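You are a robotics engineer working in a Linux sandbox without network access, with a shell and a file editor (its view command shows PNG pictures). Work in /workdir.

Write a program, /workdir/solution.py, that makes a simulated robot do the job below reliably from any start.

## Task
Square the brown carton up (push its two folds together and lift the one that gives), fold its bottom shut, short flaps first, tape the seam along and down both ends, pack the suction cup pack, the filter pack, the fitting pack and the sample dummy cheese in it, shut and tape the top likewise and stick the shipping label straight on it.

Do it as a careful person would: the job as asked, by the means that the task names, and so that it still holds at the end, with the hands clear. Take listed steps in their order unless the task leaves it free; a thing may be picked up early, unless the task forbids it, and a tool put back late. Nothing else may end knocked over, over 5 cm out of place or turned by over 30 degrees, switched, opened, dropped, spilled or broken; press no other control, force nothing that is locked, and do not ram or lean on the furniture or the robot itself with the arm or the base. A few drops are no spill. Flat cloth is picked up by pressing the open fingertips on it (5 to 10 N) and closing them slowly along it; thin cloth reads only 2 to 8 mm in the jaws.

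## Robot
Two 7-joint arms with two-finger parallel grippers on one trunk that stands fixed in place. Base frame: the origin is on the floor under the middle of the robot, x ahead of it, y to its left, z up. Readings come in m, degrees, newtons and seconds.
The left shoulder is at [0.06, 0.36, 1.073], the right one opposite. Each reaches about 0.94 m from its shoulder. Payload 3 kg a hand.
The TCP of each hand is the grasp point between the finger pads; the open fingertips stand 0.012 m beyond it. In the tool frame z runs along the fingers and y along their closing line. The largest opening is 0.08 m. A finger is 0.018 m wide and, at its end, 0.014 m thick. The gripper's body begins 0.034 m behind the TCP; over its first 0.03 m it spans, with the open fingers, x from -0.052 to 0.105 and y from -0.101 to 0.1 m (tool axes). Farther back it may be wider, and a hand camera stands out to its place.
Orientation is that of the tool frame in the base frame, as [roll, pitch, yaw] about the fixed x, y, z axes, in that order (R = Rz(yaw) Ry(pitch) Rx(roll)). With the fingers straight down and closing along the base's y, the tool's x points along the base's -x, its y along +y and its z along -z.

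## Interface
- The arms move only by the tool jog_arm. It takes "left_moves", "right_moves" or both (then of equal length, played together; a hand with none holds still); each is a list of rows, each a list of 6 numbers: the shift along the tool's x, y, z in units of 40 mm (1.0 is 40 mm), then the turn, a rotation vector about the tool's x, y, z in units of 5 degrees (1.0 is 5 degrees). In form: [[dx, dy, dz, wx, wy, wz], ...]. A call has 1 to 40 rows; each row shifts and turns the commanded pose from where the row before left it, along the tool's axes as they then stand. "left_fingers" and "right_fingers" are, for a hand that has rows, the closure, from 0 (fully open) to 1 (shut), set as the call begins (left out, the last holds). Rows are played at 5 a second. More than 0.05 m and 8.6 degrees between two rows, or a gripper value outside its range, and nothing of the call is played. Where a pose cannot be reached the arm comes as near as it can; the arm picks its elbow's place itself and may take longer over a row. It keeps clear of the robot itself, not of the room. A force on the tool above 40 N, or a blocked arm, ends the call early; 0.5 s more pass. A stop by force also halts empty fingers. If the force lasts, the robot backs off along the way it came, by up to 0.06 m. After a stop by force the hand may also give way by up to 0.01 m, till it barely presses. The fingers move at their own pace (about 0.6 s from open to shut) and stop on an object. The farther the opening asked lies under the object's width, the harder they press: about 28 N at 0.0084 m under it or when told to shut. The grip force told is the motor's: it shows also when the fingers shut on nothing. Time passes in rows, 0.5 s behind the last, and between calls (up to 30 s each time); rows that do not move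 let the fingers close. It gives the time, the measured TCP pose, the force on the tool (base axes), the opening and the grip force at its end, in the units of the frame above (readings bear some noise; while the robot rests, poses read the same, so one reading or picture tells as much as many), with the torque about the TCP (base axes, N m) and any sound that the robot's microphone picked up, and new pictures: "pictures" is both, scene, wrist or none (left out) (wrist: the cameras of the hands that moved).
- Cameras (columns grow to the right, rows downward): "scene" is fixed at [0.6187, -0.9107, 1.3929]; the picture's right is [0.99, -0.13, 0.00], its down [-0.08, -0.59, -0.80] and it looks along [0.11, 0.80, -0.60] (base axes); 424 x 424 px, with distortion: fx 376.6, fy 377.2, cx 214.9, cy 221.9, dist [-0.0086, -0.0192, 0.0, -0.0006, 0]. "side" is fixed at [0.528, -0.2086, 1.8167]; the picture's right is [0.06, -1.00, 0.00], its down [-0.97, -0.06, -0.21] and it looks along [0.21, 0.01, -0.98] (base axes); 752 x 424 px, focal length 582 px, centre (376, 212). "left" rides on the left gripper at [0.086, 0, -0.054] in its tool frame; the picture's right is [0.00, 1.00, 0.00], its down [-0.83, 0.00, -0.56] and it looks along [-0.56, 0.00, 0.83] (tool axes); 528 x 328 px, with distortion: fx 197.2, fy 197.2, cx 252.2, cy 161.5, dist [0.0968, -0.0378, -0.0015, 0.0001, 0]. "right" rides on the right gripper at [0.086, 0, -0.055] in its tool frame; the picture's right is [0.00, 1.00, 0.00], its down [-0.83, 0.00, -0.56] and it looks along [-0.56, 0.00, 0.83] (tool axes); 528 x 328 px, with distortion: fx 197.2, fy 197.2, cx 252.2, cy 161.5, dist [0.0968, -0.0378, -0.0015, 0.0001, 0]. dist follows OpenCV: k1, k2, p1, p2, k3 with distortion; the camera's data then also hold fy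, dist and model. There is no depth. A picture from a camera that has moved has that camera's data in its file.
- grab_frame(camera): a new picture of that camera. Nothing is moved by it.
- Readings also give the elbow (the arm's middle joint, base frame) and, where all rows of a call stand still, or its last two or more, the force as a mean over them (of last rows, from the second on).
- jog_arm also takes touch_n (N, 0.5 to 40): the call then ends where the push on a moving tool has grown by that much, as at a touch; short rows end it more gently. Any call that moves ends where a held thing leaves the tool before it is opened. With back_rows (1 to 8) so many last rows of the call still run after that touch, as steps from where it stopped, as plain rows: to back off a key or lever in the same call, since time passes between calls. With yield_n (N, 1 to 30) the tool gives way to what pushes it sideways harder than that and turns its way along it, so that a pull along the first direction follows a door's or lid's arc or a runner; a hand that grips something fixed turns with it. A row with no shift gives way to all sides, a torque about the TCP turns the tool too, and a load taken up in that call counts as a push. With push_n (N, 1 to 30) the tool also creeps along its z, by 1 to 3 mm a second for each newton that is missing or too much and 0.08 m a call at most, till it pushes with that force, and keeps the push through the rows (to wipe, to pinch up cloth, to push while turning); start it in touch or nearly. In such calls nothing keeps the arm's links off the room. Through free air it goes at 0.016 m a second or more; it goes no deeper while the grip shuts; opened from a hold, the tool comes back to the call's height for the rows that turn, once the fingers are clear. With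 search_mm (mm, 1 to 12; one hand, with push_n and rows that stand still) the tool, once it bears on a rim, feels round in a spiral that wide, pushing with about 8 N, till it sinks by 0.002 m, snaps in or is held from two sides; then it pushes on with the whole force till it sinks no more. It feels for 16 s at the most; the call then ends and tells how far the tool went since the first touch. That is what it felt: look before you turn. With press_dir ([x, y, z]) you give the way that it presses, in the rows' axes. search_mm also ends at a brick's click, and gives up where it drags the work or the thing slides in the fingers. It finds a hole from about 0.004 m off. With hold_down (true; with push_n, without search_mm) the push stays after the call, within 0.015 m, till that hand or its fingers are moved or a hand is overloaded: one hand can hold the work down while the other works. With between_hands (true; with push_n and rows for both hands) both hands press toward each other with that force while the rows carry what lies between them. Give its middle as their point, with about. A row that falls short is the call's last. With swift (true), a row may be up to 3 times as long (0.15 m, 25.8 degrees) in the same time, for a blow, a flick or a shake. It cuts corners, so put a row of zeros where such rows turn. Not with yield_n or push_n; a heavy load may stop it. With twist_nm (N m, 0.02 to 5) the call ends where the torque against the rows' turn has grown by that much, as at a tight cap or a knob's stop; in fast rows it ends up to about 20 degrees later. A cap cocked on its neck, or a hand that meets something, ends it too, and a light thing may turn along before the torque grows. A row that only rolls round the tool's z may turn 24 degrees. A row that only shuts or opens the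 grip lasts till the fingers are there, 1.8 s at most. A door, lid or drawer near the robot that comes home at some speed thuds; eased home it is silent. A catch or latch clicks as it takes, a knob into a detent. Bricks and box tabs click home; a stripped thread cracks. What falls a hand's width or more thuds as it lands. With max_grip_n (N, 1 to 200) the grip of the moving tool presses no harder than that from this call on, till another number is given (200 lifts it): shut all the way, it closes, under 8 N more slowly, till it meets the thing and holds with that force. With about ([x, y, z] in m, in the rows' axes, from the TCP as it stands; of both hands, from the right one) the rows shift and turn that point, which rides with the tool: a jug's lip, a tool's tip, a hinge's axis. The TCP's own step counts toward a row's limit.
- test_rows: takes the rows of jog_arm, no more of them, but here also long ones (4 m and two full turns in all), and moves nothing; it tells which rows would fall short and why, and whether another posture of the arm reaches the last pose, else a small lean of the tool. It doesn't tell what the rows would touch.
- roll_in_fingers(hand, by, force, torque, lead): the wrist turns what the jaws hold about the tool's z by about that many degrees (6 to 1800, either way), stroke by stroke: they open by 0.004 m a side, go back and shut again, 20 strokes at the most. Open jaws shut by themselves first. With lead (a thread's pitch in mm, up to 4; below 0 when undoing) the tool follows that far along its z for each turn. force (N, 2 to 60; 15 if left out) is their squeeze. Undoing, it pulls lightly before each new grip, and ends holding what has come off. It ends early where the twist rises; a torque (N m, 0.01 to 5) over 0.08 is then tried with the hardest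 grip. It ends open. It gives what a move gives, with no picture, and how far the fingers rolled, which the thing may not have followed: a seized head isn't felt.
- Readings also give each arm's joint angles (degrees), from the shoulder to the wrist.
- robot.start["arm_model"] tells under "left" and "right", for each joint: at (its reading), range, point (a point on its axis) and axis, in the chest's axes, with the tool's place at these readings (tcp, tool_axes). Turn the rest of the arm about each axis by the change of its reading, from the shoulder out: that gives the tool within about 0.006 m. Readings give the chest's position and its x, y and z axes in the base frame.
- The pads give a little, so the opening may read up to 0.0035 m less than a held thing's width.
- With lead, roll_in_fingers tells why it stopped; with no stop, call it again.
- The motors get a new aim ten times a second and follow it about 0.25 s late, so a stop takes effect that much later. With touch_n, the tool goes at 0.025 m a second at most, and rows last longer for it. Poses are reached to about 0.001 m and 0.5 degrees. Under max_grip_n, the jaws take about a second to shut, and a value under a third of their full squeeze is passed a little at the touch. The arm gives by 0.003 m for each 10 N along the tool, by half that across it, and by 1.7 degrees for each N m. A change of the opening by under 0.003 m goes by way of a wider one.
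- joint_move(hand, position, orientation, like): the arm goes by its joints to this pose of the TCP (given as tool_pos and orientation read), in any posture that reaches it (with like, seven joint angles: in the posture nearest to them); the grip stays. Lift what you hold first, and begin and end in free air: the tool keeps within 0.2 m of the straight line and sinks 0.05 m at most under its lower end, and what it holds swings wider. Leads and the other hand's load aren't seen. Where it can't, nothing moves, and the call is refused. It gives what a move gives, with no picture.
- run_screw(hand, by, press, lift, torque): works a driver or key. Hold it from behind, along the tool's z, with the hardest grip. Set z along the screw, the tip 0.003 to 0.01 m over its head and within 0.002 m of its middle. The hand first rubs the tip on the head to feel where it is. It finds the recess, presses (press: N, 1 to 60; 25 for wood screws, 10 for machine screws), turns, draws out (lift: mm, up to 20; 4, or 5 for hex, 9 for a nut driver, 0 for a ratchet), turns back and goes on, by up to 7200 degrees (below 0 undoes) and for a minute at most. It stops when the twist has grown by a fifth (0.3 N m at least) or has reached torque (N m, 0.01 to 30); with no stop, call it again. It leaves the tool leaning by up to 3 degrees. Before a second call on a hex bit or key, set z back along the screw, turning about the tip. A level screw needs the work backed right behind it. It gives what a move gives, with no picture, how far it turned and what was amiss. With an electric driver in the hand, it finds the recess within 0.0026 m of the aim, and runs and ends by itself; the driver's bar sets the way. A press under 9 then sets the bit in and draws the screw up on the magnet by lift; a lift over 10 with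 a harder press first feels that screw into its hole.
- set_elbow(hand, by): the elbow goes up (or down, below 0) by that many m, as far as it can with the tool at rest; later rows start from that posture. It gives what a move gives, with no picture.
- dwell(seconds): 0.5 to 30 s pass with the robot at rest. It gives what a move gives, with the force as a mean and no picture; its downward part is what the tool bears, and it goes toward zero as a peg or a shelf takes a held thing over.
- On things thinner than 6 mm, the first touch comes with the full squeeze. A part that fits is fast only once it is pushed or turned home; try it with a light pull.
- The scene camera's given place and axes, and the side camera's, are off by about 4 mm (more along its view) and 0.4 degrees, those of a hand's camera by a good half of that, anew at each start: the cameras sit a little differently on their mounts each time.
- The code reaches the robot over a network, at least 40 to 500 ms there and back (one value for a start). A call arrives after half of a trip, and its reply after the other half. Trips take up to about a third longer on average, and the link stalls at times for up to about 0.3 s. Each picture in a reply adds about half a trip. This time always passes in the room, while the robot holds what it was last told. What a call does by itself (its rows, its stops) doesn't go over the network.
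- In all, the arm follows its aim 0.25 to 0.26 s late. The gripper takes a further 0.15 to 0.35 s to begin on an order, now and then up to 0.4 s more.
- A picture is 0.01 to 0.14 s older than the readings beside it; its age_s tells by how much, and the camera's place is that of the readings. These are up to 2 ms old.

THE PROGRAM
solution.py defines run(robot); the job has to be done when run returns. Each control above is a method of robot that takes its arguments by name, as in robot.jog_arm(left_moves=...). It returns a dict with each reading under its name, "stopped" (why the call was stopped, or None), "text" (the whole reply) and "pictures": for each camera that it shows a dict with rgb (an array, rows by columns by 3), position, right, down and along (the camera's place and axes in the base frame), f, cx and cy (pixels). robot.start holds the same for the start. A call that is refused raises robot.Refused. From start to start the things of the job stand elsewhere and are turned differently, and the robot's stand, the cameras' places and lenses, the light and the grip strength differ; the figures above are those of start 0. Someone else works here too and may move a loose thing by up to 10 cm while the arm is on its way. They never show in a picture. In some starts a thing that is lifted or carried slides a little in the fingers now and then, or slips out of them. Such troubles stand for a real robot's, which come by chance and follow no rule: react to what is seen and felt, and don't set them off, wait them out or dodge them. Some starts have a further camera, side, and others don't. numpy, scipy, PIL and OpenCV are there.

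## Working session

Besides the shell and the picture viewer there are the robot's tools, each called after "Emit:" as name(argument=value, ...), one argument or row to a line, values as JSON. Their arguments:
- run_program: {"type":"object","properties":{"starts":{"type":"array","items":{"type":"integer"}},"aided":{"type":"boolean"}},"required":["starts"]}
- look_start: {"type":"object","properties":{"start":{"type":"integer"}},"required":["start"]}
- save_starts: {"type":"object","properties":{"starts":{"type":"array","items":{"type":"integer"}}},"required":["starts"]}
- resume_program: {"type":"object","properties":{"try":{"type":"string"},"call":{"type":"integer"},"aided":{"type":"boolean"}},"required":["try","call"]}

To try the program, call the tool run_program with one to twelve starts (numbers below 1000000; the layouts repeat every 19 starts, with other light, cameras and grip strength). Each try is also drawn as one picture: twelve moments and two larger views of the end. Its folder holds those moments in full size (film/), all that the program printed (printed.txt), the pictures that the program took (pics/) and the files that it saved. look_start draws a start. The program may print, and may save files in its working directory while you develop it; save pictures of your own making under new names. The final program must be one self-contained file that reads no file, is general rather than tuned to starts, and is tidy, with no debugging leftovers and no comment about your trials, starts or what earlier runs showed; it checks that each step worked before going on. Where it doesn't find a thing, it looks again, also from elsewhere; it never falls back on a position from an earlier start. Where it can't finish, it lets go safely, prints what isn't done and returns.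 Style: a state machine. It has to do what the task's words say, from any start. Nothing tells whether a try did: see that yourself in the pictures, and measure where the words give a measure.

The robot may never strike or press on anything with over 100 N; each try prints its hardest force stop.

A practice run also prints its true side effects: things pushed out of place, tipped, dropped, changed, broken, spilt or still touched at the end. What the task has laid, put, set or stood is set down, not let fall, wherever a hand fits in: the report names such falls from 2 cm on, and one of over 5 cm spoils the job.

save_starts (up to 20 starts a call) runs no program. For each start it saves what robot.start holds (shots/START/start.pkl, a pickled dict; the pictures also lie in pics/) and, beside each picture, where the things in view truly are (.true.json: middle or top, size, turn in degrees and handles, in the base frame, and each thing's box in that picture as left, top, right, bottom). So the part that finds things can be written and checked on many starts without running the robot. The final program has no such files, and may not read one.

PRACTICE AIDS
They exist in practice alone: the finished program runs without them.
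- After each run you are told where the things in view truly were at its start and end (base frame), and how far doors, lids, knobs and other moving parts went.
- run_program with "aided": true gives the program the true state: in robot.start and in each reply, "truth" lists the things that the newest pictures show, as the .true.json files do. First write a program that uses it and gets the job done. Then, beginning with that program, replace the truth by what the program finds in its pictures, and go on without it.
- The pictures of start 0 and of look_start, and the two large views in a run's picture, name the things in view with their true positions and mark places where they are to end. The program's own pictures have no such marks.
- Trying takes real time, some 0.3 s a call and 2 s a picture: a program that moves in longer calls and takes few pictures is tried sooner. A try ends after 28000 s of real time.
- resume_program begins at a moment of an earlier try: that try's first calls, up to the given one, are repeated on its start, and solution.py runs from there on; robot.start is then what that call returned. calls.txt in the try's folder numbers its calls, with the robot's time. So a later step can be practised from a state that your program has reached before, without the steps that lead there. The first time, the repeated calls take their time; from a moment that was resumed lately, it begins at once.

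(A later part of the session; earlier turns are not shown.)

Emit:
run_program(
  starts=[91,92,93,94,95,96,97,98,99,100,101,102],
  aided=true,
)

```text
start 91: the program ran to its end; ended at 1026 s after 364 calls; force stops 0; side effects: none; picture: runs/057_start91/film.png
truly, at the start (base frame, m): brown carton middle [0.764, -0.224, 0.742], turned -88.0 degrees; suction cup pack middle [0.646, -0.058, 0.758], turned 93.0 degrees; brown carton inside top [0.722, -0.226, 0.818], turned -88.0 degrees; filter pack middle [0.608, 0.171, 0.76], turned -109.0 degrees; fitting pack middle [0.691, 0.106, 0.754], turned -179.0 degrees; sample dummy cheese middle [0.827, 0.176, 0.758], turned -112.0 degrees; shipping label middle [0.902, 0.055, 0.815], turned -105.0 degrees; brown carton back bottom flap middle [0.683, -0.378, 0.751], turned to 0.0 degrees (shut 90.0, open 0.0); brown carton front bottom flap middle [0.677, -0.228, 0.742], turned to 0.0 degrees (shut 90.0, open 0.0); brown carton left bottom flap middle [0.68, -0.198, 0.748], turned to 0.0 degrees (shut 90.0, open 0.0); brown carton right bottom flap middle [0.689, -0.408, 0.744], turned to -0.0 degrees (shut 90.0, open 0.0); brown carton back wall middle [0.77, -0.374, 0.751], turned to 178.0 degrees (shut 90.0, open 0.0); brown carton left wall middle [0.762, -0.194, 0.748], turned to 2.0 degrees (shut 90.0, open 0.0); brown carton right wall middle [0.771, -0.405, 0.744], turned to 2.0 degrees (shut 90.0, open 0.0)
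truly, at the end (base frame, m): brown carton middle [0.611, -0.269, 0.864], turned 15.0 degrees; suction cup pack middle [0.61, 0.015, 0.758], turned 116.0 degrees; brown carton inside top [0.591, -0.194, 0.906], turned 15.0 degrees; filter pack middle [0.608, 0.171, 0.76], turned -109.0 degrees; fitting pack middle [0.691, 0.106, 0.754], turned -179.0 degrees; sample dummy cheese middle [0.827, 0.176, 0.758], turned -112.0 degrees; shipping label middle [0.902, 0.055, 0.815], turned -105.0 degrees; blue tape gun middle [0.651, -0.434, 0.769], turned -22.0 degrees; brown carton back bottom flap middle [0.578, -0.146, 0.939], turned to 45.2 degrees (shut 90.0, open 0.0); brown carton back wall middle [0.571, -0.12, 0.864], turned to 90.1 degrees (shut 90.0, open 0.0); brown carton front bottom flap middle [0.604, -0.242, 0.939], turned to 45.2 degrees (shut 90.0, open 0.0); brown carton right bottom flap middle [0.658, -0.176, 0.911], turned to 86.5 degrees (shut 90.0, open 0.0); label feeder middle [0.927, 0.048, 0.777], turned -105.0 degrees; brown carton back top flap middle [0.571, -0.121, 0.778], turned to 0.8 degrees (shut 90.0, open 0.0); brown carton left bottom flap middle [0.525, -0.212, 0.911], turned to 86.5 degrees (shut 90.0, open 0.0)
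truly, parts that move: brown carton back bottom flap turns from 90 (shut) to 0 (open) degrees: 0 at the start, -107.7 to 90.3 on the way, 45.2 at the end; brown carton front bottom flap turns from 90 (shut) to 0 (open) degrees: 0 at the start, -109.3 to 90.3 on the way, 45.2 at the end; brown carton left bottom flap turns from 90 (shut) to 0 (open) degrees: 0 at the start, -6.6 to 111.1 on the way, 86.5 at the end; brown carton right bottom flap turns from 90 (shut) to 0 (open) degrees: -0 at the start, -1 to 110.7 on the way, 86.5 at the end; brown carton back wall turns from 90 (shut) to 0 (open) degrees: 178 at the start, 45.6 to 178 on the way, 90.1 at the end; brown carton left wall turns from 90 (shut) to 0 (open) degrees: 2 at the start, 2 to 134.4 on the way, 89.9 at the end; brown carton right wall turns from 90 (shut) to 0 (open) degrees: 2 at the start, 2 to 134.4 on the way, 88.3 at the end; brown carton back top flap turns from 90 (shut) to 0 (open) degrees: 0 at the start, -1 to 10.1 on the way, 0.8 at the end
fold_short_flaps: stopped in row 12 (right hand): the arm was blocked (upper arm on the other arm); the commanded pose is now the measured one
aim_gun: the held thing left the tool (injected)
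take_gun: stopped in row 9 (right hand): the arm was blocked; the commanded pose is now the measured one
fetch_gun: the tape gun doesn't come to lie ready
fetch_gun: the tape gun doesn't come to lie ready
fetch_gun: the tape gun doesn't come to lie ready
fetch_gun: the tape gun doesn't come to lie ready
Not done: shut and tape its bottom; pack the suction cup pack; pack the filter pack; pack the fitting pack; pack the sample dummy cheese; shut and tape its top; stick the label on; put the tape gun back

start 92: the program ran to its end; ended at 703 s after 270 calls; force stops 0; side effects: none; picture: runs/057_start92/film.png
truly, at the start (base frame, m): brown carton middle [0.738, -0.223, 0.742], turned -118.0 degrees; suction cup pack middle [0.696, 0.247, 0.758], turned -66.0 degrees; brown carton inside top [0.7, -0.203, 0.818], turned -118.0 degrees; filter pack middle [0.811, -0.056, 0.76], turned -48.0 degrees; fitting pack middle [0.693, -0.03, 0.754], turned 65.0 degrees; sample dummy cheese middle [0.776, 0.063, 0.758], turned -62.0 degrees; shipping label middle [0.869, 0.128, 0.815], turned -101.0 degrees; brown carton back bottom flap middle [0.592, -0.315, 0.751], turned to 0.0 degrees (shut 90.0, open 0.0); brown carton back wall middle [0.668, -0.355, 0.751], turned to 178.0 degrees (shut 90.0, open 0.0); brown carton right bottom flap middle [0.581, -0.344, 0.744], turned to -0.0 degrees (shut 90.0, open 0.0); brown carton right wall middle [0.654, -0.382, 0.744], turned to 2.0 degrees (shut 90.0, open 0.0); brown carton back top flap middle [0.745, -0.395, 0.751], turned to 0.0 degrees (shut 90.0, open 0.0); brown carton right top flap middle [0.727, -0.42, 0.744], turned to -0.0 degrees (shut 90.0, open 0.0); brown carton front bottom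 flap middle [0.661, -0.182, 0.742], turned to 0.0 degrees (shut 90.0, open 0.0); brown carton left bottom flap middle [0.679, -0.158, 0.748], turned to 0.0 degrees (shut 90.0, open 0.0); brown carton left wall middle [0.752, -0.196, 0.748], turned to 2.0 degrees (shut 90.0, open 0.0)
truly, at the end (base frame, m): brown carton middle [0.686, -0.295, 0.864], turned 1.0 degrees; suction cup pack middle [0.696, 0.247, 0.758], turned -66.0 degrees; brown carton inside top [0.684, -0.218, 0.906], turned 1.0 degrees; filter pack middle [0.673, 0.084, 0.76], turned -69.0 degrees; fitting pack middle [0.6, 0.012, 0.754], turned 118.0 degrees; sample dummy cheese middle [0.776, 0.063, 0.758], turned -62.0 degrees; shipping label middle [0.869, 0.128, 0.815], turned -101.0 degrees; brown carton right bottom flap middle [0.755, -0.216, 0.908], turned to 89.7 degrees (shut 90.0, open 0.0); brown carton back bottom flap middle [0.687, -0.18, 0.912], turned to 90.0 degrees (shut 90.0, open 0.0); brown carton front bottom flap middle [0.685, -0.257, 0.912], turned to 90.0 degrees (shut 90.0, open 0.0); brown carton right wall middle [0.793, -0.217, 0.864], turned to 88.6 degrees (shut 90.0, open 0.0); brown carton left bottom flap middle [0.618, -0.22, 0.908], turned to 89.7 degrees (shut 90.0, open 0.0); brown carton back wall middle [0.687, -0.141, 0.864], turned to 91.4 degrees (shut 90.0, open 0.0); brown carton right top flap middle [0.793, -0.217, 0.782], turned to -0.0 degrees (shut 90.0, open 0.0); brown carton left wall middle [0.579, -0.22, 0.864], turned to 88.6 degrees (shut 90.0, open 0.0); brown carton front top flap middle [0.686, -0.295, 0.778], turned to 0.7 degrees (shut 90.0, open 0.0)
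truly, parts that move: brown carton back bottom flap turns from 90 (shut) to 0 (open) degrees: 0 at the start, -109.3 to 90.3 on the way, 90 at the end; brown carton back wall turns from 90 (shut) to 0 (open) degrees: 178 at the start, 45.1 to 178 on the way, 91.4 at the end; brown carton right bottom flap turns from 90 (shut) to 0 (open) degrees: -0 at the start, -2.4 to 109.5 on the way, 89.7 at the end; brown carton right wall turns from 90 (shut) to 0 (open) degrees: 2 at the start, 2 to 134.9 on the way, 88.6 at the end; brown carton back top flap turns from 90 (shut) to 0 (open) degrees: 0 at the start, -2.4 to 3.9 on the way, 1.1 at the end; brown carton right top flap turns from 90 (shut) to 0 (open) degrees: -0 at the start, -0 to -0 on the way, -0 at the end; brown carton front bottom flap turns from 90 (shut) to 0 (open) degrees: 0 at the start, -107 to 90.3 on the way, 90 at the end; brown carton left bottom flap turns from 90 (shut) to 0 (open) degrees: 0 at the start, -5 to 108.9 on the way, 89.7 at the end
tape_far_half: the held thing left the tool (injected)
cut_tape: the tape gun's roller has missed the carton
cut_tape: the tape gun's roller has missed the carton
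cut_tape: the tape gun's roller has missed the carton
cut_tape: the tape gun's roller has missed the carton
cut_tape: the tape gun's roller has missed the carton
fold_right_flap: the right flap doesn't fold down
fold_right_flap: the right flap doesn't fold down
fold_right_flap: the right flap doesn't fold down
Not done: pack the suction cup pack; pack the filter pack; pack the fitting pack; pack the sample dummy cheese; shut and tape its top; stick the label on

start 93: the program ran to its end; ended at 509 s after 191 calls; force stops 0; side effects: none; picture: runs/057_start93/film.png
truly, at the start (base frame, m): brown carton middle [0.681, -0.142, 0.742], turned -52.0 degrees; suction cup pack middle [0.679, 0.108, 0.758], turned -149.0 degrees; brown carton inside top [0.648, -0.168, 0.818], turned -52.0 degrees; filter pack middle [0.581, 0.072, 0.76], turned -57.0 degrees; fitting pack middle [0.727, 0.279, 0.754], turned 126.0 degrees; sample dummy cheese middle [0.794, 0.072, 0.758], turned -120.0 degrees; shipping label middle [0.921, 0.101, 0.815], turned -82.0 degrees; brown carton left bottom flap middle [0.598, -0.169, 0.748], turned to 0.0 degrees (shut 90.0, open 0.0); brown carton front bottom flap middle [0.613, -0.195, 0.742], turned to 0.0 degrees (shut 90.0, open 0.0); brown carton left wall middle [0.663, -0.119, 0.748], turned to 2.0 degrees (shut 90.0, open 0.0); brown carton back bottom flap middle [0.705, -0.314, 0.751], turned to 0.0 degrees (shut 90.0, open 0.0); brown carton back wall middle [0.773, -0.261, 0.751], turned to 178.0 degrees (shut 90.0, open 0.0); brown carton left top flap middle [0.728, -0.068, 0.748], turned to 0.0 degrees (shut 90.0, open 0.0); brown carton front top flap middle [0.75, -0.09, 0.742], turned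 to 0.0 degrees (shut 90.0, open 0.0); label feeder middle [0.947, 0.104, 0.777], turned -82.0 degrees
truly, at the end (base frame, m): brown carton middle [0.691, -0.282, 0.864], turned 1.0 degrees; suction cup pack middle [0.679, 0.108, 0.758], turned -149.0 degrees; brown carton inside top [0.69, -0.205, 0.906], turned 1.0 degrees; filter pack middle [0.581, 0.072, 0.76], turned -57.0 degrees; fitting pack middle [0.727, 0.279, 0.754], turned 126.0 degrees; sample dummy cheese middle [0.794, 0.072, 0.758], turned -120.0 degrees; shipping label middle [0.921, 0.101, 0.815], turned -82.0 degrees; brown carton right bottom flap middle [0.759, -0.204, 0.908], turned to 89.9 degrees (shut 90.0, open 0.0); brown carton back bottom flap middle [0.691, -0.167, 0.912], turned to 90.2 degrees (shut 90.0, open 0.0); brown carton front bottom flap middle [0.691, -0.244, 0.912], turned to 90.2 degrees (shut 90.0, open 0.0); brown carton right wall middle [0.798, -0.204, 0.864], turned to 89.6 degrees (shut 90.0, open 0.0); brown carton left bottom flap middle [0.622, -0.206, 0.908], turned to 89.9 degrees (shut 90.0, open 0.0); brown carton back wall middle [0.691, -0.128, 0.864], turned to 90.4 degrees (shut 90.0, open 0.0); brown carton right top flap middle [0.798, -0.204, 0.782], turned to -0.0 degrees (shut 90.0, open 0.0); brown carton left wall middle [0.584, -0.206, 0.864], turned to 89.6 degrees (shut 90.0, open 0.0); brown carton back top flap middle [0.691, -0.13, 0.778], turned to 1.8 degrees (shut 90.0, open 0.0)
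truly, parts that move: brown carton left bottom flap turns from 90 (shut) to 0 (open) degrees: 0 at the start, -5.7 to 108.6 on the way, 89.9 at the end; brown carton front bottom flap turns from 90 (shut) to 0 (open) degrees: 0 at the start, -107.5 to 90.3 on the way, 90.2 at the end; brown carton left wall turns from 90 (shut) to 0 (open) degrees: 2 at the start, 2 to 135 on the way, 89.6 at the end; brown carton back bottom flap turns from 90 (shut) to 0 (open) degrees: 0 at the start, -112.6 to 90.3 on the way, 90.2 at the end; brown carton back wall turns from 90 (shut) to 0 (open) degrees: 178 at the start, 45 to 178 on the way, 90.4 at the end; brown carton left top flap turns from 90 (shut) to 0 (open) degrees: 0 at the start, 0 to 0 on the way, 0 at the end; brown carton front top flap turns from 90 (shut) to 0 (open) degrees: 0 at the start, -3.2 to 11.2 on the way, 0.7 at the end; brown carton back top flap turns from 90 (shut) to 0 (open) degrees: 0 at the start, -1.4 to 5.2 on the way, 1.8 at the end
aim_gun: the held thing left the tool (injected)
Not done: pack the suction cup pack; pack the filter pack; pack the fitting pack; pack the sample dummy cheese; shut and tape its top; stick the label on

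start 94: the program ran to its end; ended at 648 s after 245 calls; force stops 0; side effects: none; picture: runs/057_start94/film.png
truly, at the start (base frame, m): brown carton middle [0.715, -0.205, 0.742], turned -90.0 degrees; suction cup pack middle [0.605, 0.125, 0.758], turned -86.0 degrees; brown carton inside top [0.673, -0.205, 0.818], turned -90.0 degrees; filter pack middle [0.592, -0.041, 0.76], turned 154.0 degrees; fitting pack middle [0.694, 0.083, 0.754], turned -85.0 degrees; sample dummy cheese middle [0.772, -0.041, 0.758], turned 162.0 degrees; shipping label middle [0.87, 0.065, 0.815], turned -90.0 degrees; brown carton back bottom flap middle [0.629, -0.355, 0.751], turned to 0.0 degrees (shut 90.0, open 0.0); brown carton front bottom flap middle [0.629, -0.205, 0.742], turned to 0.0 degrees (shut 90.0, open 0.0); brown carton right bottom flap middle [0.632, -0.385, 0.744], turned to -0.0 degrees (shut 90.0, open 0.0); brown carton left bottom flap middle [0.632, -0.175, 0.748], turned to 0.0 degrees (shut 90.0, open 0.0); brown carton back wall middle [0.715, -0.355, 0.751], turned to 178.0 degrees (shut 90.0, open 0.0); brown carton right wall middle [0.715, -0.386, 0.744], turned to 2.0 degrees (shut 90.0, open 0.0); brown carton left wall middle [0.715, -0.175, 0.748], turned to 2.0 degrees (shut 90.0, open 0.0); brown carton back top flap middle [0.801, -0.355, 0.751], turned to 0.0 degrees (shut 90.0, open 0.0); brown carton right top flap middle [0.797, -0.385, 0.744], turned to -0.0 degrees (shut 90.0, open 0.0)
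truly, at the end (base frame, m): brown carton middle [0.683, -0.276, 0.864], turned 2.0 degrees; suction cup pack middle [0.605, 0.125, 0.758], turned -86.0 degrees; brown carton inside top [0.681, -0.2, 0.906], turned 2.0 degrees; filter pack middle [0.599, 0.011, 0.76], turned 118.0 degrees; fitting pack middle [0.694, 0.083, 0.754], turned -85.0 degrees; sample dummy cheese middle [0.575, 0.216, 0.758], turned 140.0 degrees; shipping label middle [0.87, 0.065, 0.815], turned -90.0 degrees; brown carton right bottom flap middle [0.75, -0.197, 0.908], turned to 89.9 degrees (shut 90.0, open 0.0); brown carton back bottom flap middle [0.681, -0.161, 0.912], turned to 90.2 degrees (shut 90.0, open 0.0); brown carton front bottom flap middle [0.682, -0.238, 0.912], turned to 90.2 degrees (shut 90.0, open 0.0); brown carton right wall middle [0.788, -0.195, 0.864], turned to 89.3 degrees (shut 90.0, open 0.0); brown carton left bottom flap middle [0.613, -0.202, 0.908], turned to 89.9 degrees (shut 90.0, open 0.0); brown carton back wall middle [0.679, -0.123, 0.864], turned to 90.7 degrees (shut 90.0, open 0.0); brown carton right top flap middle [0.788, -0.196, 0.782], turned to -0.0 degrees (shut 90.0, open 0.0); brown carton left wall middle [0.575, -0.203, 0.864], turned to 89.3 degrees (shut 90.0, open 0.0); brown carton back top flap middle [0.679, -0.124, 0.778], turned to 1.9 degrees (shut 90.0, open 0.0)
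truly, parts that move: brown carton back bottom flap turns from 90 (shut) to 0 (open) degrees: 0 at the start, -105.8 to 90.3 on the way, 90.2 at the end; brown carton front bottom flap turns from 90 (shut) to 0 (open) degrees: 0 at the start, -112.3 to 90.3 on the way, 90.2 at the end; brown carton right bottom flap turns from 90 (shut) to 0 (open) degrees: -0 at the start, -2.4 to 114.5 on the way, 89.9 at the end; brown carton left bottom flap turns from 90 (shut) to 0 (open) degrees: 0 at the start, -5.3 to 109.2 on the way, 89.9 at the end; brown carton back wall turns from 90 (shut) to 0 (open) degrees: 178 at the start, 46.3 to 178 on the way, 90.7 at the end; brown carton right wall turns from 90 (shut) to 0 (open) degrees: 2 at the start, 2 to 133.7 on the way, 89.3 at the end; brown carton left wall turns from 90 (shut) to 0 (open) degrees: 2 at the start, 2 to 133.7 on the way, 89.3 at the end; brown carton back top flap turns from 90 (shut) to 0 (open) degrees: 0 at the start, -0.5 to 9.3 on the way, 1.9 at the end
aim_gun: the held thing left the tool (injected)
take_gun: stopped in row 8 (right hand): the held thing left the tool; the commanded pose is now the measured one
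Not done: pack the suction cup pack; pack the filter pack; pack the fitting pack; pack the sample dummy cheese; shut and tape its top; stick the label on

start 95: the program ran to its end; ended at 646 s after 242 calls; force stops 2, the hardest at 44 N; side effects: none; picture: runs/057_start95/film.png
truly, at the start (base frame, m): brown carton middle [0.667, -0.21, 0.742], turned -76.0 degrees; suction cup pack middle [0.607, 0.105, 0.758], turned -22.0 degrees; brown carton inside top [0.627, -0.22, 0.818], turned -76.0 degrees; filter pack middle [0.691, 0.004, 0.76], turned 52.0 degrees; fitting pack middle [0.772, 0.056, 0.754], turned 77.0 degrees; sample dummy cheese middle [0.779, 0.196, 0.758], turned -177.0 degrees; shipping label middle [0.872, 0.017, 0.815], turned -88.0 degrees; brown carton left bottom flap middle [0.58, -0.201, 0.748], turned to 0.0 degrees (shut 90.0, open 0.0); brown carton front bottom flap middle [0.584, -0.231, 0.742], turned to 0.0 degrees (shut 90.0, open 0.0); brown carton back bottom flap middle [0.62, -0.376, 0.751], turned to 0.0 degrees (shut 90.0, open 0.0); brown carton left wall middle [0.66, -0.181, 0.748], turned to 2.0 degrees (shut 90.0, open 0.0); brown carton back wall middle [0.704, -0.355, 0.751], turned to 178.0 degrees (shut 90.0, open 0.0); brown carton left top flap middle [0.74, -0.161, 0.748], turned to 0.0 degrees (shut 90.0, open 0.0); brown carton front top flap middle [0.751, -0.189, 0.742], turned to 0.0 degrees (shut 90.0, open 0.0); brown carton back top flap middle [0.788, -0.334, 0.751], turned to 0.0 degrees (shut 90.0, open 0.0); label feeder middle [0.898, 0.017, 0.777], turned -88.0 degrees
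truly, at the end (base frame, m): brown carton middle [0.693, -0.256, 0.864], turned 7.0 degrees; suction cup pack middle [0.607, 0.105, 0.758], turned -22.0 degrees; brown carton inside top [0.684, -0.179, 0.906], turned 7.0 degrees; filter pack middle [0.696, 0.073, 0.76], turned -13.0 degrees; fitting pack middle [0.588, 0.214, 0.754], turned 55.0 degrees; sample dummy cheese middle [0.779, 0.196, 0.758], turned -177.0 degrees; shipping label middle [0.872, 0.017, 0.815], turned -88.0 degrees; brown carton right bottom flap middle [0.752, -0.17, 0.908], turned to 89.9 degrees (shut 90.0, open 0.0); brown carton back bottom flap middle [0.679, -0.141, 0.912], turned to 90.2 degrees (shut 90.0, open 0.0); brown carton front bottom flap middle [0.689, -0.218, 0.912], turned to 90.2 degrees (shut 90.0, open 0.0); brown carton right wall middle [0.79, -0.165, 0.864], turned to 89.8 degrees (shut 90.0, open 0.0); brown carton left bottom flap middle [0.616, -0.188, 0.908], turned to 89.9 degrees (shut 90.0, open 0.0); brown carton back wall middle [0.674, -0.103, 0.864], turned to 90.2 degrees (shut 90.0, open 0.0); brown carton right top flap middle [0.79, -0.166, 0.781], turned to -0.0 degrees (shut 90.0, open 0.0); brown carton left wall middle [0.578, -0.193, 0.864], turned to 89.8 degrees (shut 90.0, open 0.0); brown carton back top flap middle [0.674, -0.107, 0.778], turned to 5.8 degrees (shut 90.0, open 0.0)
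truly, parts that move: brown carton left bottom flap turns from 90 (shut) to 0 (open) degrees: 0 at the start, -4.9 to 107.8 on the way, 89.9 at the end; brown carton front bottom flap turns from 90 (shut) to 0 (open) degrees: 0 at the start, -109.7 to 90.3 on the way, 90.2 at the end; brown carton back bottom flap turns from 90 (shut) to 0 (open) degrees: 0 at the start, -107.4 to 90.3 on the way, 90.2 at the end; brown carton left wall turns from 90 (shut) to 0 (open) degrees: 2 at the start, 2 to 134.6 on the way, 89.8 at the end; brown carton back wall turns from 90 (shut) to 0 (open) degrees: 178 at the start, 45.4 to 178 on the way, 90.2 at the end; brown carton left top flap turns from 90 (shut) to 0 (open) degrees: 0 at the start, 0 to 0 on the way, 0 at the end; brown carton front top flap turns from 90 (shut) to 0 (open) degrees: 0 at the start, -6.7 to 3.3 on the way, -3.2 at the end; brown carton back top flap turns from 90 (shut) to 0 (open) degrees: 0 at the start, -1.1 to 9.2 on the way, 5.8 at the end
clear_room: the left hand's jaws read 0.000 m instead of 0.042 m
aim_gun: the held thing left the tool (injected)
return_gun: stopped in row 8 (right hand): the force on the tool passed its limit at 42 N (the readings are from after the stop); the commanded pose is now the measured one
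return_gun: stopped in row 4 (right hand): the force on the tool passed its limit at 44 N (the readings are from after the stop); the commanded pose is now the measured one
Not done: pack the suction cup pack; pack the filter pack; pack the fitting pack; pack the sample dummy cheese; shut and tape its top; stick the label on

start 96: the program ran to its end; ended at 482 s after 190 calls; force stops 0; side effects: none; picture: runs/057_start96/film.png
truly, at the start (base frame, m): brown carton middle [0.696, -0.245, 0.742], turned -85.0 degrees; suction cup pack middle [0.585, -0.003, 0.758], turned -155.0 degrees; brown carton inside top [0.654, -0.249, 0.818], turned -85.0 degrees; filter pack middle [0.667, 0.215, 0.76], turned -136.0 degrees; fitting pack middle [0.721, 0.115, 0.754], turned -179.0 degrees; sample dummy cheese middle [0.691, -0.071, 0.758], turned -44.0 degrees; shipping label middle [0.898, 0.049, 0.815], turned -59.0 degrees; brown carton back bottom flap middle [0.625, -0.402, 0.751], turned to 0.0 degrees (shut 90.0, open 0.0); brown carton front bottom flap middle [0.61, -0.253, 0.742], turned to 0.0 degrees (shut 90.0, open 0.0); brown carton left bottom flap middle [0.611, -0.223, 0.748], turned to 0.0 degrees (shut 90.0, open 0.0); brown carton right bottom flap middle [0.631, -0.432, 0.744], turned to -0.0 degrees (shut 90.0, open 0.0); brown carton back wall middle [0.711, -0.394, 0.751], turned to 178.0 degrees (shut 90.0, open 0.0); brown carton left wall middle [0.693, -0.215, 0.748], turned to 2.0 degrees (shut 90.0, open 0.0); brown carton back top flap middle [0.797, -0.386, 0.751], turned to 0.0 degrees (shut 90.0, open 0.0); brown carton left top flap middle [0.776, -0.207, 0.748], turned to 0.0 degrees (shut 90.0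, open 0.0); brown carton front top flap middle [0.782, -0.237, 0.742], turned to 0.0 degrees (shut 90.0, open 0.0)
truly, at the end (base frame, m): brown carton middle [0.682, -0.282, 0.864], turned 0.0 degrees; suction cup pack middle [0.589, 0.072, 0.758], turned -87.0 degrees; brown carton inside top [0.682, -0.206, 0.906], turned 0.0 degrees; filter pack middle [0.667, 0.215, 0.76], turned -136.0 degrees; fitting pack middle [0.721, 0.115, 0.754], turned -179.0 degrees; sample dummy cheese middle [0.695, 0.036, 0.758], turned -49.0 degrees; shipping label middle [0.898, 0.049, 0.815], turned -59.0 degrees; brown carton back bottom flap middle [0.682, -0.156, 0.939], turned to 45.1 degrees (shut 90.0, open 0.0); brown carton front bottom flap middle [0.682, -0.255, 0.939], turned to 45.4 degrees (shut 90.0, open 0.0); brown carton back wall middle [0.682, -0.129, 0.864], turned to 90.2 degrees (shut 90.0, open 0.0); label feeder middle [0.92, 0.063, 0.777], turned -59.0 degrees; brown carton left bottom flap middle [0.613, -0.206, 0.91], turned to 86.6 degrees (shut 90.0, open 0.0); brown carton right bottom flap middle [0.751, -0.205, 0.91], turned to 86.6 degrees (shut 90.0, open 0.0); brown carton back top flap middle [0.682, -0.13, 0.778], turned to 1.3 degrees (shut 90.0, open 0.0); brown carton front top flap middle [0.682, -0.282, 0.778], turned to 0.3 degrees (shut 90.0, open 0.0)
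truly, parts that move: brown carton back bottom flap turns from 90 (shut) to 0 (open) degrees: 0 at the start, -108.2 to 90.3 on the way, 45.1 at the end; brown carton front bottom flap turns from 90 (shut) to 0 (open) degrees: 0 at the start, -107.2 to 90.3 on the way, 45.4 at the end; brown carton left bottom flap turns from 90 (shut) to 0 (open) degrees: 0 at the start, -5 to 108.5 on the way, 86.6 at the end; brown carton right bottom flap turns from 90 (shut) to 0 (open) degrees: -0 at the start, -1.6 to 108.1 on the way, 86.6 at the end; brown carton back wall turns from 90 (shut) to 0 (open) degrees: 178 at the start, 45 to 178 on the way, 90.2 at the end; brown carton left wall turns from 90 (shut) to 0 (open) degrees: 2 at the start, 2 to 135 on the way, 89.8 at the end; brown carton back top flap turns from 90 (shut) to 0 (open) degrees: 0 at the start, -0.4 to 8.3 on the way, 1.3 at the end; brown carton left top flap turns from 90 (shut) to 0 (open) degrees: 0 at the start, 0 to 0 on the way, 0 at the end
clear_room: stopped in row 4 (left hand): the held thing left the tool; the commanded pose is now the measured one
clear_room: the left hand's jaws read 0.000 m instead of 0.050 m
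aim_gun: the held thing left the tool (injected)
fetch_gun: the right hand can't get at the fallen tape gun
fetch_gun: the right hand can't get at the fallen tape gun
fetch_gun: the right hand can't get at the fallen tape gun
fetch_gun: the right hand can't get at the fallen tape gun
Not done: shut and tape its bottom; pack the suction cup pack; pack the filter pack; pack the fitting pack; pack the sample dummy cheese; shut and tape its top; stick the label on; put the tape gun back

start 97: the program ran to its end; ended at 409 s after 171 calls; force stops 0; side effects: none; picture: runs/057_start97/film.png
truly, at the start (base frame, m): brown carton middle [0.665, -0.135, 0.742], turned -91.0 degrees; suction cup pack middle [0.629, 0.198, 0.758], turned 148.0 degrees; brown carton inside top [0.623, -0.134, 0.818], turned -91.0 degrees; filter pack middle [0.646, 0.057, 0.76], turned 95.0 degrees; fitting pack middle [0.74, 0.186, 0.754], turned 160.0 degrees; sample dummy cheese middle [0.776, 0.021, 0.758], turned -95.0 degrees; shipping label middle [0.87, 0.115, 0.815], turned -90.0 degrees; brown carton back bottom flap middle [0.576, -0.283, 0.751], turned to 0.0 degrees (shut 90.0, open 0.0); brown carton front bottom flap middle [0.579, -0.133, 0.742], turned to 0.0 degrees (shut 90.0, open 0.0); brown carton left bottom flap middle [0.584, -0.103, 0.748], turned to 0.0 degrees (shut 90.0, open 0.0); brown carton right bottom flap middle [0.58, -0.313, 0.744], turned to -0.0 degrees (shut 90.0, open 0.0); brown carton back wall middle [0.663, -0.285, 0.751], turned to 178.0 degrees (shut 90.0, open 0.0); brown carton left wall middle [0.666, -0.105, 0.748], turned to 2.0 degrees (shut 90.0, open 0.0); label feeder middle [0.896, 0.115, 0.777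], turned -90.0 degrees; brown carton right wall middle [0.662, -0.315, 0.744], turned to 2.0 degrees (shut 90.0, open 0.0); brown carton back top flap middle [0.749, -0.286, 0.751], turned to 0.0 degrees (shut 90.0, open 0.0)
truly, at the end (base frame, m): brown carton middle [0.68, -0.285, 0.864], turned 1.0 degrees; suction cup pack middle [0.629, 0.198, 0.758], turned 148.0 degrees; brown carton inside top [0.678, -0.208, 0.906], turned 1.0 degrees; filter pack middle [0.646, 0.057, 0.76], turned 95.0 degrees; fitting pack middle [0.74, 0.186, 0.754], turned 160.0 degrees; sample dummy cheese middle [0.776, 0.021, 0.758], turned -95.0 degrees; shipping label middle [0.87, 0.115, 0.815], turned -90.0 degrees; brown carton back bottom flap middle [0.681, -0.159, 0.939], turned to 45.6 degrees (shut 90.0, open 0.0); brown carton front bottom flap middle [0.679, -0.257, 0.939], turned to 45.9 degrees (shut 90.0, open 0.0); brown carton back wall middle [0.68, -0.131, 0.864], turned to 91.6 degrees (shut 90.0, open 0.0); label feeder middle [0.896, 0.115, 0.777], turned -90.0 degrees; brown carton left bottom flap middle [0.611, -0.211, 0.91], turned to 88.0 degrees (shut 90.0, open 0.0); brown carton front top flap middle [0.68, -0.285, 0.778], turned to 0.2 degrees (shut 90.0, open 0.0); brown carton back top flap middle [0.68, -0.132, 0.778], turned to 1.3 degrees (shut 90.0, open 0.0)
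truly, parts that move: brown carton back bottom flap turns from 90 (shut) to 0 (open) degrees: 0 at the start, -108.2 to 90.3 on the way, 45.6 at the end; brown carton front bottom flap turns from 90 (shut) to 0 (open) degrees: 0 at the start, -107.4 to 90.3 on the way, 45.9 at the end; brown carton left bottom flap turns from 90 (shut) to 0 (open) degrees: 0 at the start, -5.4 to 110.1 on the way, 88 at the end; brown carton right bottom flap turns from 90 (shut) to 0 (open) degrees: -0 at the start, -0.8 to 108.6 on the way, 88 at the end; brown carton back wall turns from 90 (shut) to 0 (open) degrees: 178 at the start, 45 to 178 on the way, 91.6 at the end; brown carton left wall turns from 90 (shut) to 0 (open) degrees: 2 at the start, 2 to 135 on the way, 88.4 at the end; brown carton right wall turns from 90 (shut) to 0 (open) degrees: 2 at the start, 2 to 135 on the way, 88.4 at the end; brown carton back top flap turns from 90 (shut) to 0 (open) degrees: 0 at the start, -0.8 to 3.7 on the way, 1.3 at the end
tape_far_half: the held thing left the tool (injected)
fetch_gun: the right hand can't get at the fallen tape gun
fetch_gun: the right hand can't get at the fallen tape gun
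fetch_gun: the right hand can't get at the fallen tape gun
fetch_gun: the right hand can't get at the fallen tape gun
Not done: shut and tape its bottom; pack the suction cup pack; pack the filter pack; pack the fitting pack; pack the sample dummy cheese; shut and tape its top; stick the label on; put the tape gun back

start 98: the program ran to its end; ended at 718 s after 266 calls; force stops 0; side effects: none; picture: runs/057_start98/film.png
truly, at the start (base frame, m): brown carton middle [0.727, -0.324, 0.742], turned -89.0 degrees; suction cup pack middle [0.686, 0.18, 0.758], turned -13.0 degrees; brown carton inside top [0.685, -0.324, 0.818], turned -89.0 degrees; filter pack middle [0.685, -0.067, 0.76], turned 39.0 degrees; fitting pack middle [0.615, 0.025, 0.754], turned 11.0 degrees; sample dummy cheese middle [0.865, -0.163, 0.758], turned 12.0 degrees; shipping label middle [0.866, 0.069, 0.815], turned -90.0 degrees; brown carton left bottom flap middle [0.644, -0.295, 0.748], turned to 0.0 degrees (shut 90.0, open 0.0); brown carton front bottom flap middle [0.64, -0.325, 0.742], turned to 0.0 degrees (shut 90.0, open 0.0); brown carton back bottom flap middle [0.642, -0.475, 0.751], turned to 0.0 degrees (shut 90.0, open 0.0); brown carton left wall middle [0.726, -0.294, 0.748], turned to 2.0 degrees (shut 90.0, open 0.0); label feeder middle [0.892, 0.069, 0.777], turned -90.0 degrees; brown carton right bottom flap middle [0.646, -0.505, 0.744], turned to -0.0 degrees (shut 90.0, open 0.0); brown carton back wall middle [0.728, -0.474, 0.751], turned to 178.0 degrees (shut 90.0, open 0.0); brown carton right wall middle [0.729, -0.504, 0.744], turned to 2.0 degrees (shut 90.0, open 0.0)
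truly, at the end (base frame, m): brown carton middle [0.688, -0.274, 0.864], turned 4.0 degrees; suction cup pack middle [0.686, 0.18, 0.758], turned -13.0 degrees; brown carton inside top [0.683, -0.197, 0.906], turned 4.0 degrees; filter pack middle [0.708, 0.085, 0.76], turned 31.0 degrees; fitting pack middle [0.636, 0.013, 0.754], turned -71.0 degrees; sample dummy cheese middle [0.586, 0.107, 0.758], turned 20.0 degrees; shipping label middle [0.866, 0.069, 0.815], turned -90.0 degrees; brown carton right bottom flap middle [0.752, -0.193, 0.908], turned to 89.9 degrees (shut 90.0, open 0.0); brown carton front bottom flap middle [0.685, -0.236, 0.912], turned to 90.2 degrees (shut 90.0, open 0.0); brown carton back bottom flap middle [0.681, -0.158, 0.912], turned to 90.2 degrees (shut 90.0, open 0.0); brown carton right wall middle [0.79, -0.19, 0.864], turned to 89.7 degrees (shut 90.0, open 0.0); brown carton left bottom flap middle [0.615, -0.201, 0.908], turned to 89.9 degrees (shut 90.0, open 0.0); brown carton back wall middle [0.679, -0.12, 0.864], turned to 90.3 degrees (shut 90.0, open 0.0); brown carton right top flap middle [0.79, -0.191, 0.782], turned to 0.1 degrees (shut 90.0, open 0.0); brown carton left wall middle [0.577, -0.204, 0.864], turned to 89.7 degrees (shut 90.0, open 0.0); brown carton front top flap middle [0.688, -0.273, 0.778], turned to 0.9 degrees (shut 90.0, open 0.0)
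truly, parts that move: brown carton left bottom flap turns from 90 (shut) to 0 (open) degrees: 0 at the start, -3.9 to 108.8 on the way, 89.9 at the end; brown carton front bottom flap turns from 90 (shut) to 0 (open) degrees: 0 at the start, -110.1 to 90.3 on the way, 90.2 at the end; brown carton back bottom flap turns from 90 (shut) to 0 (open) degrees: 0 at the start, -107.9 to 90.3 on the way, 90.2 at the end; brown carton left wall turns from 90 (shut) to 0 (open) degrees: 2 at the start, 2 to 134.1 on the way, 89.7 at the end; brown carton right bottom flap turns from 90 (shut) to 0 (open) degrees: -0 at the start, -2 to 110.3 on the way, 89.9 at the end; brown carton back wall turns from 90 (shut) to 0 (open) degrees: 178 at the start, 45.9 to 178 on the way, 90.3 at the end; brown carton right wall turns from 90 (shut) to 0 (open) degrees: 2 at the start, 2 to 134.1 on the way, 89.7 at the end; brown carton back top flap turns from 90 (shut) to 0 (open) degrees: 0 at the start, -0.7 to 10.1 on the way, 1.8 at the end
square_up: the carton has slipped from between the hands
aim_gun: the held thing left the tool (injected)
Not done: pack the suction cup pack; pack the filter pack; pack the fitting pack; pack the sample dummy cheese; shut and tape its top; stick the label on

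start 99: the program ran to its end; ended at 572 s after 207 calls; force stops 0; side effects: none; picture: runs/057_start99/film.png
truly, at the start (base frame, m): brown carton middle [0.765, -0.155, 0.742], turned -90.0 degrees; suction cup pack middle [0.804, 0.127, 0.758], turned -67.0 degrees; brown carton inside top [0.723, -0.155, 0.818], turned -90.0 degrees; filter pack middle [0.618, 0.145, 0.76], turned 139.0 degrees; fitting pack middle [0.732, 0.249, 0.754], turned -126.0 degrees; sample dummy cheese middle [0.737, 0.01, 0.758], turned -75.0 degrees; shipping label middle [0.92, 0.115, 0.815], turned -90.0 degrees; brown carton back bottom flap middle [0.679, -0.305, 0.751], turned to 0.0 degrees (shut 90.0, open 0.0); brown carton front bottom flap middle [0.679, -0.155, 0.742], turned to 0.0 degrees (shut 90.0, open 0.0); brown carton right bottom flap middle [0.683, -0.335, 0.744], turned to -0.0 degrees (shut 90.0, open 0.0); brown carton left bottom flap middle [0.683, -0.125, 0.748], turned to 0.0 degrees (shut 90.0, open 0.0); brown carton back wall middle [0.765, -0.305, 0.751], turned to 178.0 degrees (shut 90.0, open 0.0); brown carton right wall middle [0.765, -0.335, 0.744], turned to 2.0 degrees (shut 90.0, open 0.0); brown carton left wall middle [0.765, -0.125, 0.748], turned to 2.0 degrees (shut 90.0, open 0.0); label feeder middle [0.946, 0.115, 0.777], turned -90.0 degrees; brown carton back top flap middle [0.851, -0.305, 0.751], turned to 0.0 degrees (shut 90.0, open 0.0)
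truly, at the end (base frame, m): brown carton middle [0.694, -0.279, 0.864], turned 2.0 degrees; suction cup pack middle [0.754, 0.128, 0.758], turned -67.0 degrees; brown carton inside top [0.692, -0.202, 0.906], turned 2.0 degrees; filter pack middle [0.618, 0.145, 0.76], turned 139.0 degrees; fitting pack middle [0.732, 0.249, 0.754], turned -126.0 degrees; sample dummy cheese middle [0.737, 0.01, 0.758], turned -75.0 degrees; shipping label middle [0.92, 0.115, 0.815], turned -90.0 degrees; brown carton right bottom flap middle [0.763, -0.199, 0.908], turned to 89.9 degrees (shut 90.0, open 0.0); brown carton back bottom flap middle [0.695, -0.163, 0.912], turned to 90.2 degrees (shut 90.0, open 0.0); brown carton front bottom flap middle [0.693, -0.241, 0.912], turned to 90.2 degrees (shut 90.0, open 0.0); brown carton right wall middle [0.801, -0.199, 0.864], turned to 88.3 degrees (shut 90.0, open 0.0); brown carton back wall middle [0.694, -0.125, 0.864], turned to 91.7 degrees (shut 90.0, open 0.0); brown carton left bottom flap middle [0.626, -0.205, 0.908], turned to 89.9 degrees (shut 90.0, open 0.0); brown carton right top flap middle [0.801, -0.199, 0.782], turned to -0.0 degrees (shut 90.0, open 0.0); brown carton left wall middle [0.587, -0.205, 0.864], turned to 88.3 degrees (shut 90.0, open 0.0); brown carton back top flap middle [0.694, -0.126, 0.778], turned to 1.8 degrees (shut 90.0, open 0.0)
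truly, parts that move: brown carton back bottom flap turns from 90 (shut) to 0 (open) degrees: 0 at the start, -108.3 to 90.3 on the way, 90.2 at the end; brown carton front bottom flap turns from 90 (shut) to 0 (open) degrees: 0 at the start, -109.9 to 90.3 on the way, 90.2 at the end; brown carton right bottom flap turns from 90 (shut) to 0 (open) degrees: -0 at the start, -1.3 to 111.7 on the way, 89.9 at the end; brown carton left bottom flap turns from 90 (shut) to 0 (open) degrees: 0 at the start, -5.8 to 108.3 on the way, 89.9 at the end; brown carton back wall turns from 90 (shut) to 0 (open) degrees: 178 at the start, 45 to 178 on the way, 91.7 at the end; brown carton right wall turns from 90 (shut) to 0 (open) degrees: 2 at the start, 2 to 135 on the way, 88.3 at the end; brown carton left wall turns from 90 (shut) to 0 (open) degrees: 2 at the start, 2 to 135 on the way, 88.3 at the end; brown carton back top flap turns from 90 (shut) to 0 (open) degrees: 0 at the start, -0.1 to 5.5 on the way, 1.8 at the end
return_gun: the held thing left the tool (injected)
Not done: pack the suction cup pack; pack the filter pack; pack the fitting pack; pack the sample dummy cheese; shut and tape its top; stick the label on

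start 100: the program ran to its end; ended at 607 s after 256 calls; force stops 0; side effects: none; picture: runs/057_start100/film.png
truly, at the start (base frame, m): brown carton middle [0.792, -0.293, 0.742], turned -117.0 degrees; suction cup pack middle [0.705, -0.095, 0.758], turned 110.0 degrees; brown carton inside top [0.754, -0.274, 0.818], turned -117.0 degrees; filter pack middle [0.836, -0.098, 0.76], turned -46.0 degrees; fitting pack middle [0.708, 0.104, 0.754], turned 67.0 degrees; sample dummy cheese middle [0.659, 0.009, 0.758], turned -37.0 degrees; shipping label middle [0.825, 0.05, 0.815], turned -64.0 degrees; brown carton back bottom flap middle [0.648, -0.389, 0.751], turned to 0.0 degrees (shut 90.0, open 0.0); brown carton front bottom flap middle [0.715, -0.255, 0.742], turned to 0.0 degrees (shut 90.0, open 0.0); brown carton left bottom flap middle [0.732, -0.229, 0.748], turned to 0.0 degrees (shut 90.0, open 0.0); brown carton back wall middle [0.725, -0.427, 0.751], turned to 178.0 degrees (shut 90.0, open 0.0)
truly, at the end (base frame, m): brown carton middle [0.699, -0.281, 0.864], turned 3.0 degrees; suction cup pack middle [0.636, 0.166, 0.758], turned 102.0 degrees; brown carton inside top [0.694, -0.205, 0.906], turned 3.0 degrees; filter pack middle [0.625, 0.084, 0.76], turned -23.0 degrees; fitting pack middle [0.741, 0.159, 0.754], turned 67.0 degrees; sample dummy cheese middle [0.659, 0.009, 0.758], turned -37.0 degrees; shipping label middle [0.825, 0.05, 0.815], turned -64.0 degrees; brown carton right bottom flap middle [0.764, -0.2, 0.908], turned to 89.9 degrees (shut 90.0, open 0.0); brown carton back bottom flap middle [0.696, -0.166, 0.912], turned to 90.2 degrees (shut 90.0, open 0.0); brown carton front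 bottom flap middle [0.696, -0.243, 0.912], turned to 90.2 degrees (shut 90.0, open 0.0); brown carton right wall middle [0.803, -0.198, 0.864], turned to 88.5 degrees (shut 90.0, open 0.0); brown carton left bottom flap middle [0.627, -0.209, 0.908], turned to 89.9 degrees (shut 90.0, open 0.0); brown carton back wall middle [0.693, -0.128, 0.864], turned to 91.5 degrees (shut 90.0, open 0.0); brown carton right top flap middle [0.803, -0.198, 0.782], turned to -0.0 degrees (shut 90.0, open 0.0); brown carton left wall middle [0.589, -0.21, 0.864], turned to 88.5 degrees (shut 90.0, open 0.0); brown carton back top flap middle [0.693, -0.129, 0.778], turned to 1.6 degrees (shut 90.0, open 0.0)
truly, parts that move: brown carton back bottom flap turns from 90 (shut) to 0 (open) degrees: 0 at the start, -106.3 to 90.3 on the way, 90.2 at the end; brown carton front bottom flap turns from 90 (shut) to 0 (open) degrees: 0 at the start, -108.7 to 90.3 on the way, 90.2 at the end; brown carton left bottom flap turns from 90 (shut) to 0 (open) degrees: 0 at the start, -5.4 to 109.7 on the way, 89.9 at the end; brown carton back wall turns from 90 (shut) to 0 (open) degrees: 178 at the start, 46.5 to 178 on the way, 91.5 at the end; brown carton back top flap turns from 90 (shut) to 0 (open) degrees: 0 at the start, -1.8 to 12.1 on the way, 1.6 at the end; brown carton left wall turns from 90 (shut) to 0 (open) degrees: 2 at the start, 2 to 133.5 on the way, 88.5 at the end; brown carton left top flap turns from 90 (shut) to 0 (open) degrees: 0 at the start, 0 to 0 on the way, 0 at the end; brown carton front top flap turns from 90 (shut) to 0 (open) degrees: 0 at the start, -1 to 2.6 on the way, 0.4 at the end
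return_gun: the held thing left the tool (injected)
take_gun: stopped in row 10 (right hand): the held thing left the tool; the commanded pose is now the measured one
Not done: pack the suction cup pack; pack the filter pack; pack the fitting pack; pack the sample dummy cheese; shut and tape its top; stick the label on

start 101: the program ran to its end; ended at 447 s after 180 calls; force stops 0; side effects: none; picture: runs/057_start101/film.png
truly, at the start (base frame, m): brown carton middle [0.665, -0.257, 0.742], turned -95.0 degrees; suction cup pack middle [0.634, -0.067, 0.758], turned 103.0 degrees; brown carton inside top [0.623, -0.253, 0.818], turned -95.0 degrees; filter pack middle [0.664, 0.062, 0.76], turned -31.0 degrees; fitting pack middle [0.847, 0.071, 0.754], turned 32.0 degrees; sample dummy cheese middle [0.689, 0.159, 0.758], turned 175.0 degrees; shipping label middle [0.824, -0.052, 0.815], turned -95.0 degrees; brown carton left bottom flap middle [0.586, -0.22, 0.748], turned to 0.0 degrees (shut 90.0, open 0.0); brown carton front bottom flap middle [0.579, -0.25, 0.742], turned to 0.0 degrees (shut 90.0, open 0.0); brown carton back bottom flap middle [0.567, -0.399, 0.751], turned to 0.0 degrees (shut 90.0, open 0.0); brown carton right bottom flap middle [0.568, -0.43, 0.744], turned to -0.0 degrees (shut 90.0, open 0.0); brown carton left wall middle [0.668, -0.227, 0.748], turned to 2.0 degrees (shut 90.0, open 0.0); brown carton back wall middle [0.653, -0.406, 0.751], turned to 178.0 degrees (shut 90.0, open 0.0); brown carton left top flap middle [0.75, -0.234, 0.748], turned to 0.0 degrees (shut 90.0, open 0.0); brown carton front top flap middle [0.751, -0.264, 0.742], turned to 0.0 degrees (shut 90.0, open 0.0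); brown carton back top flap middle [0.739, -0.414, 0.751], turned to 0.0 degrees (shut 90.0, open 0.0)
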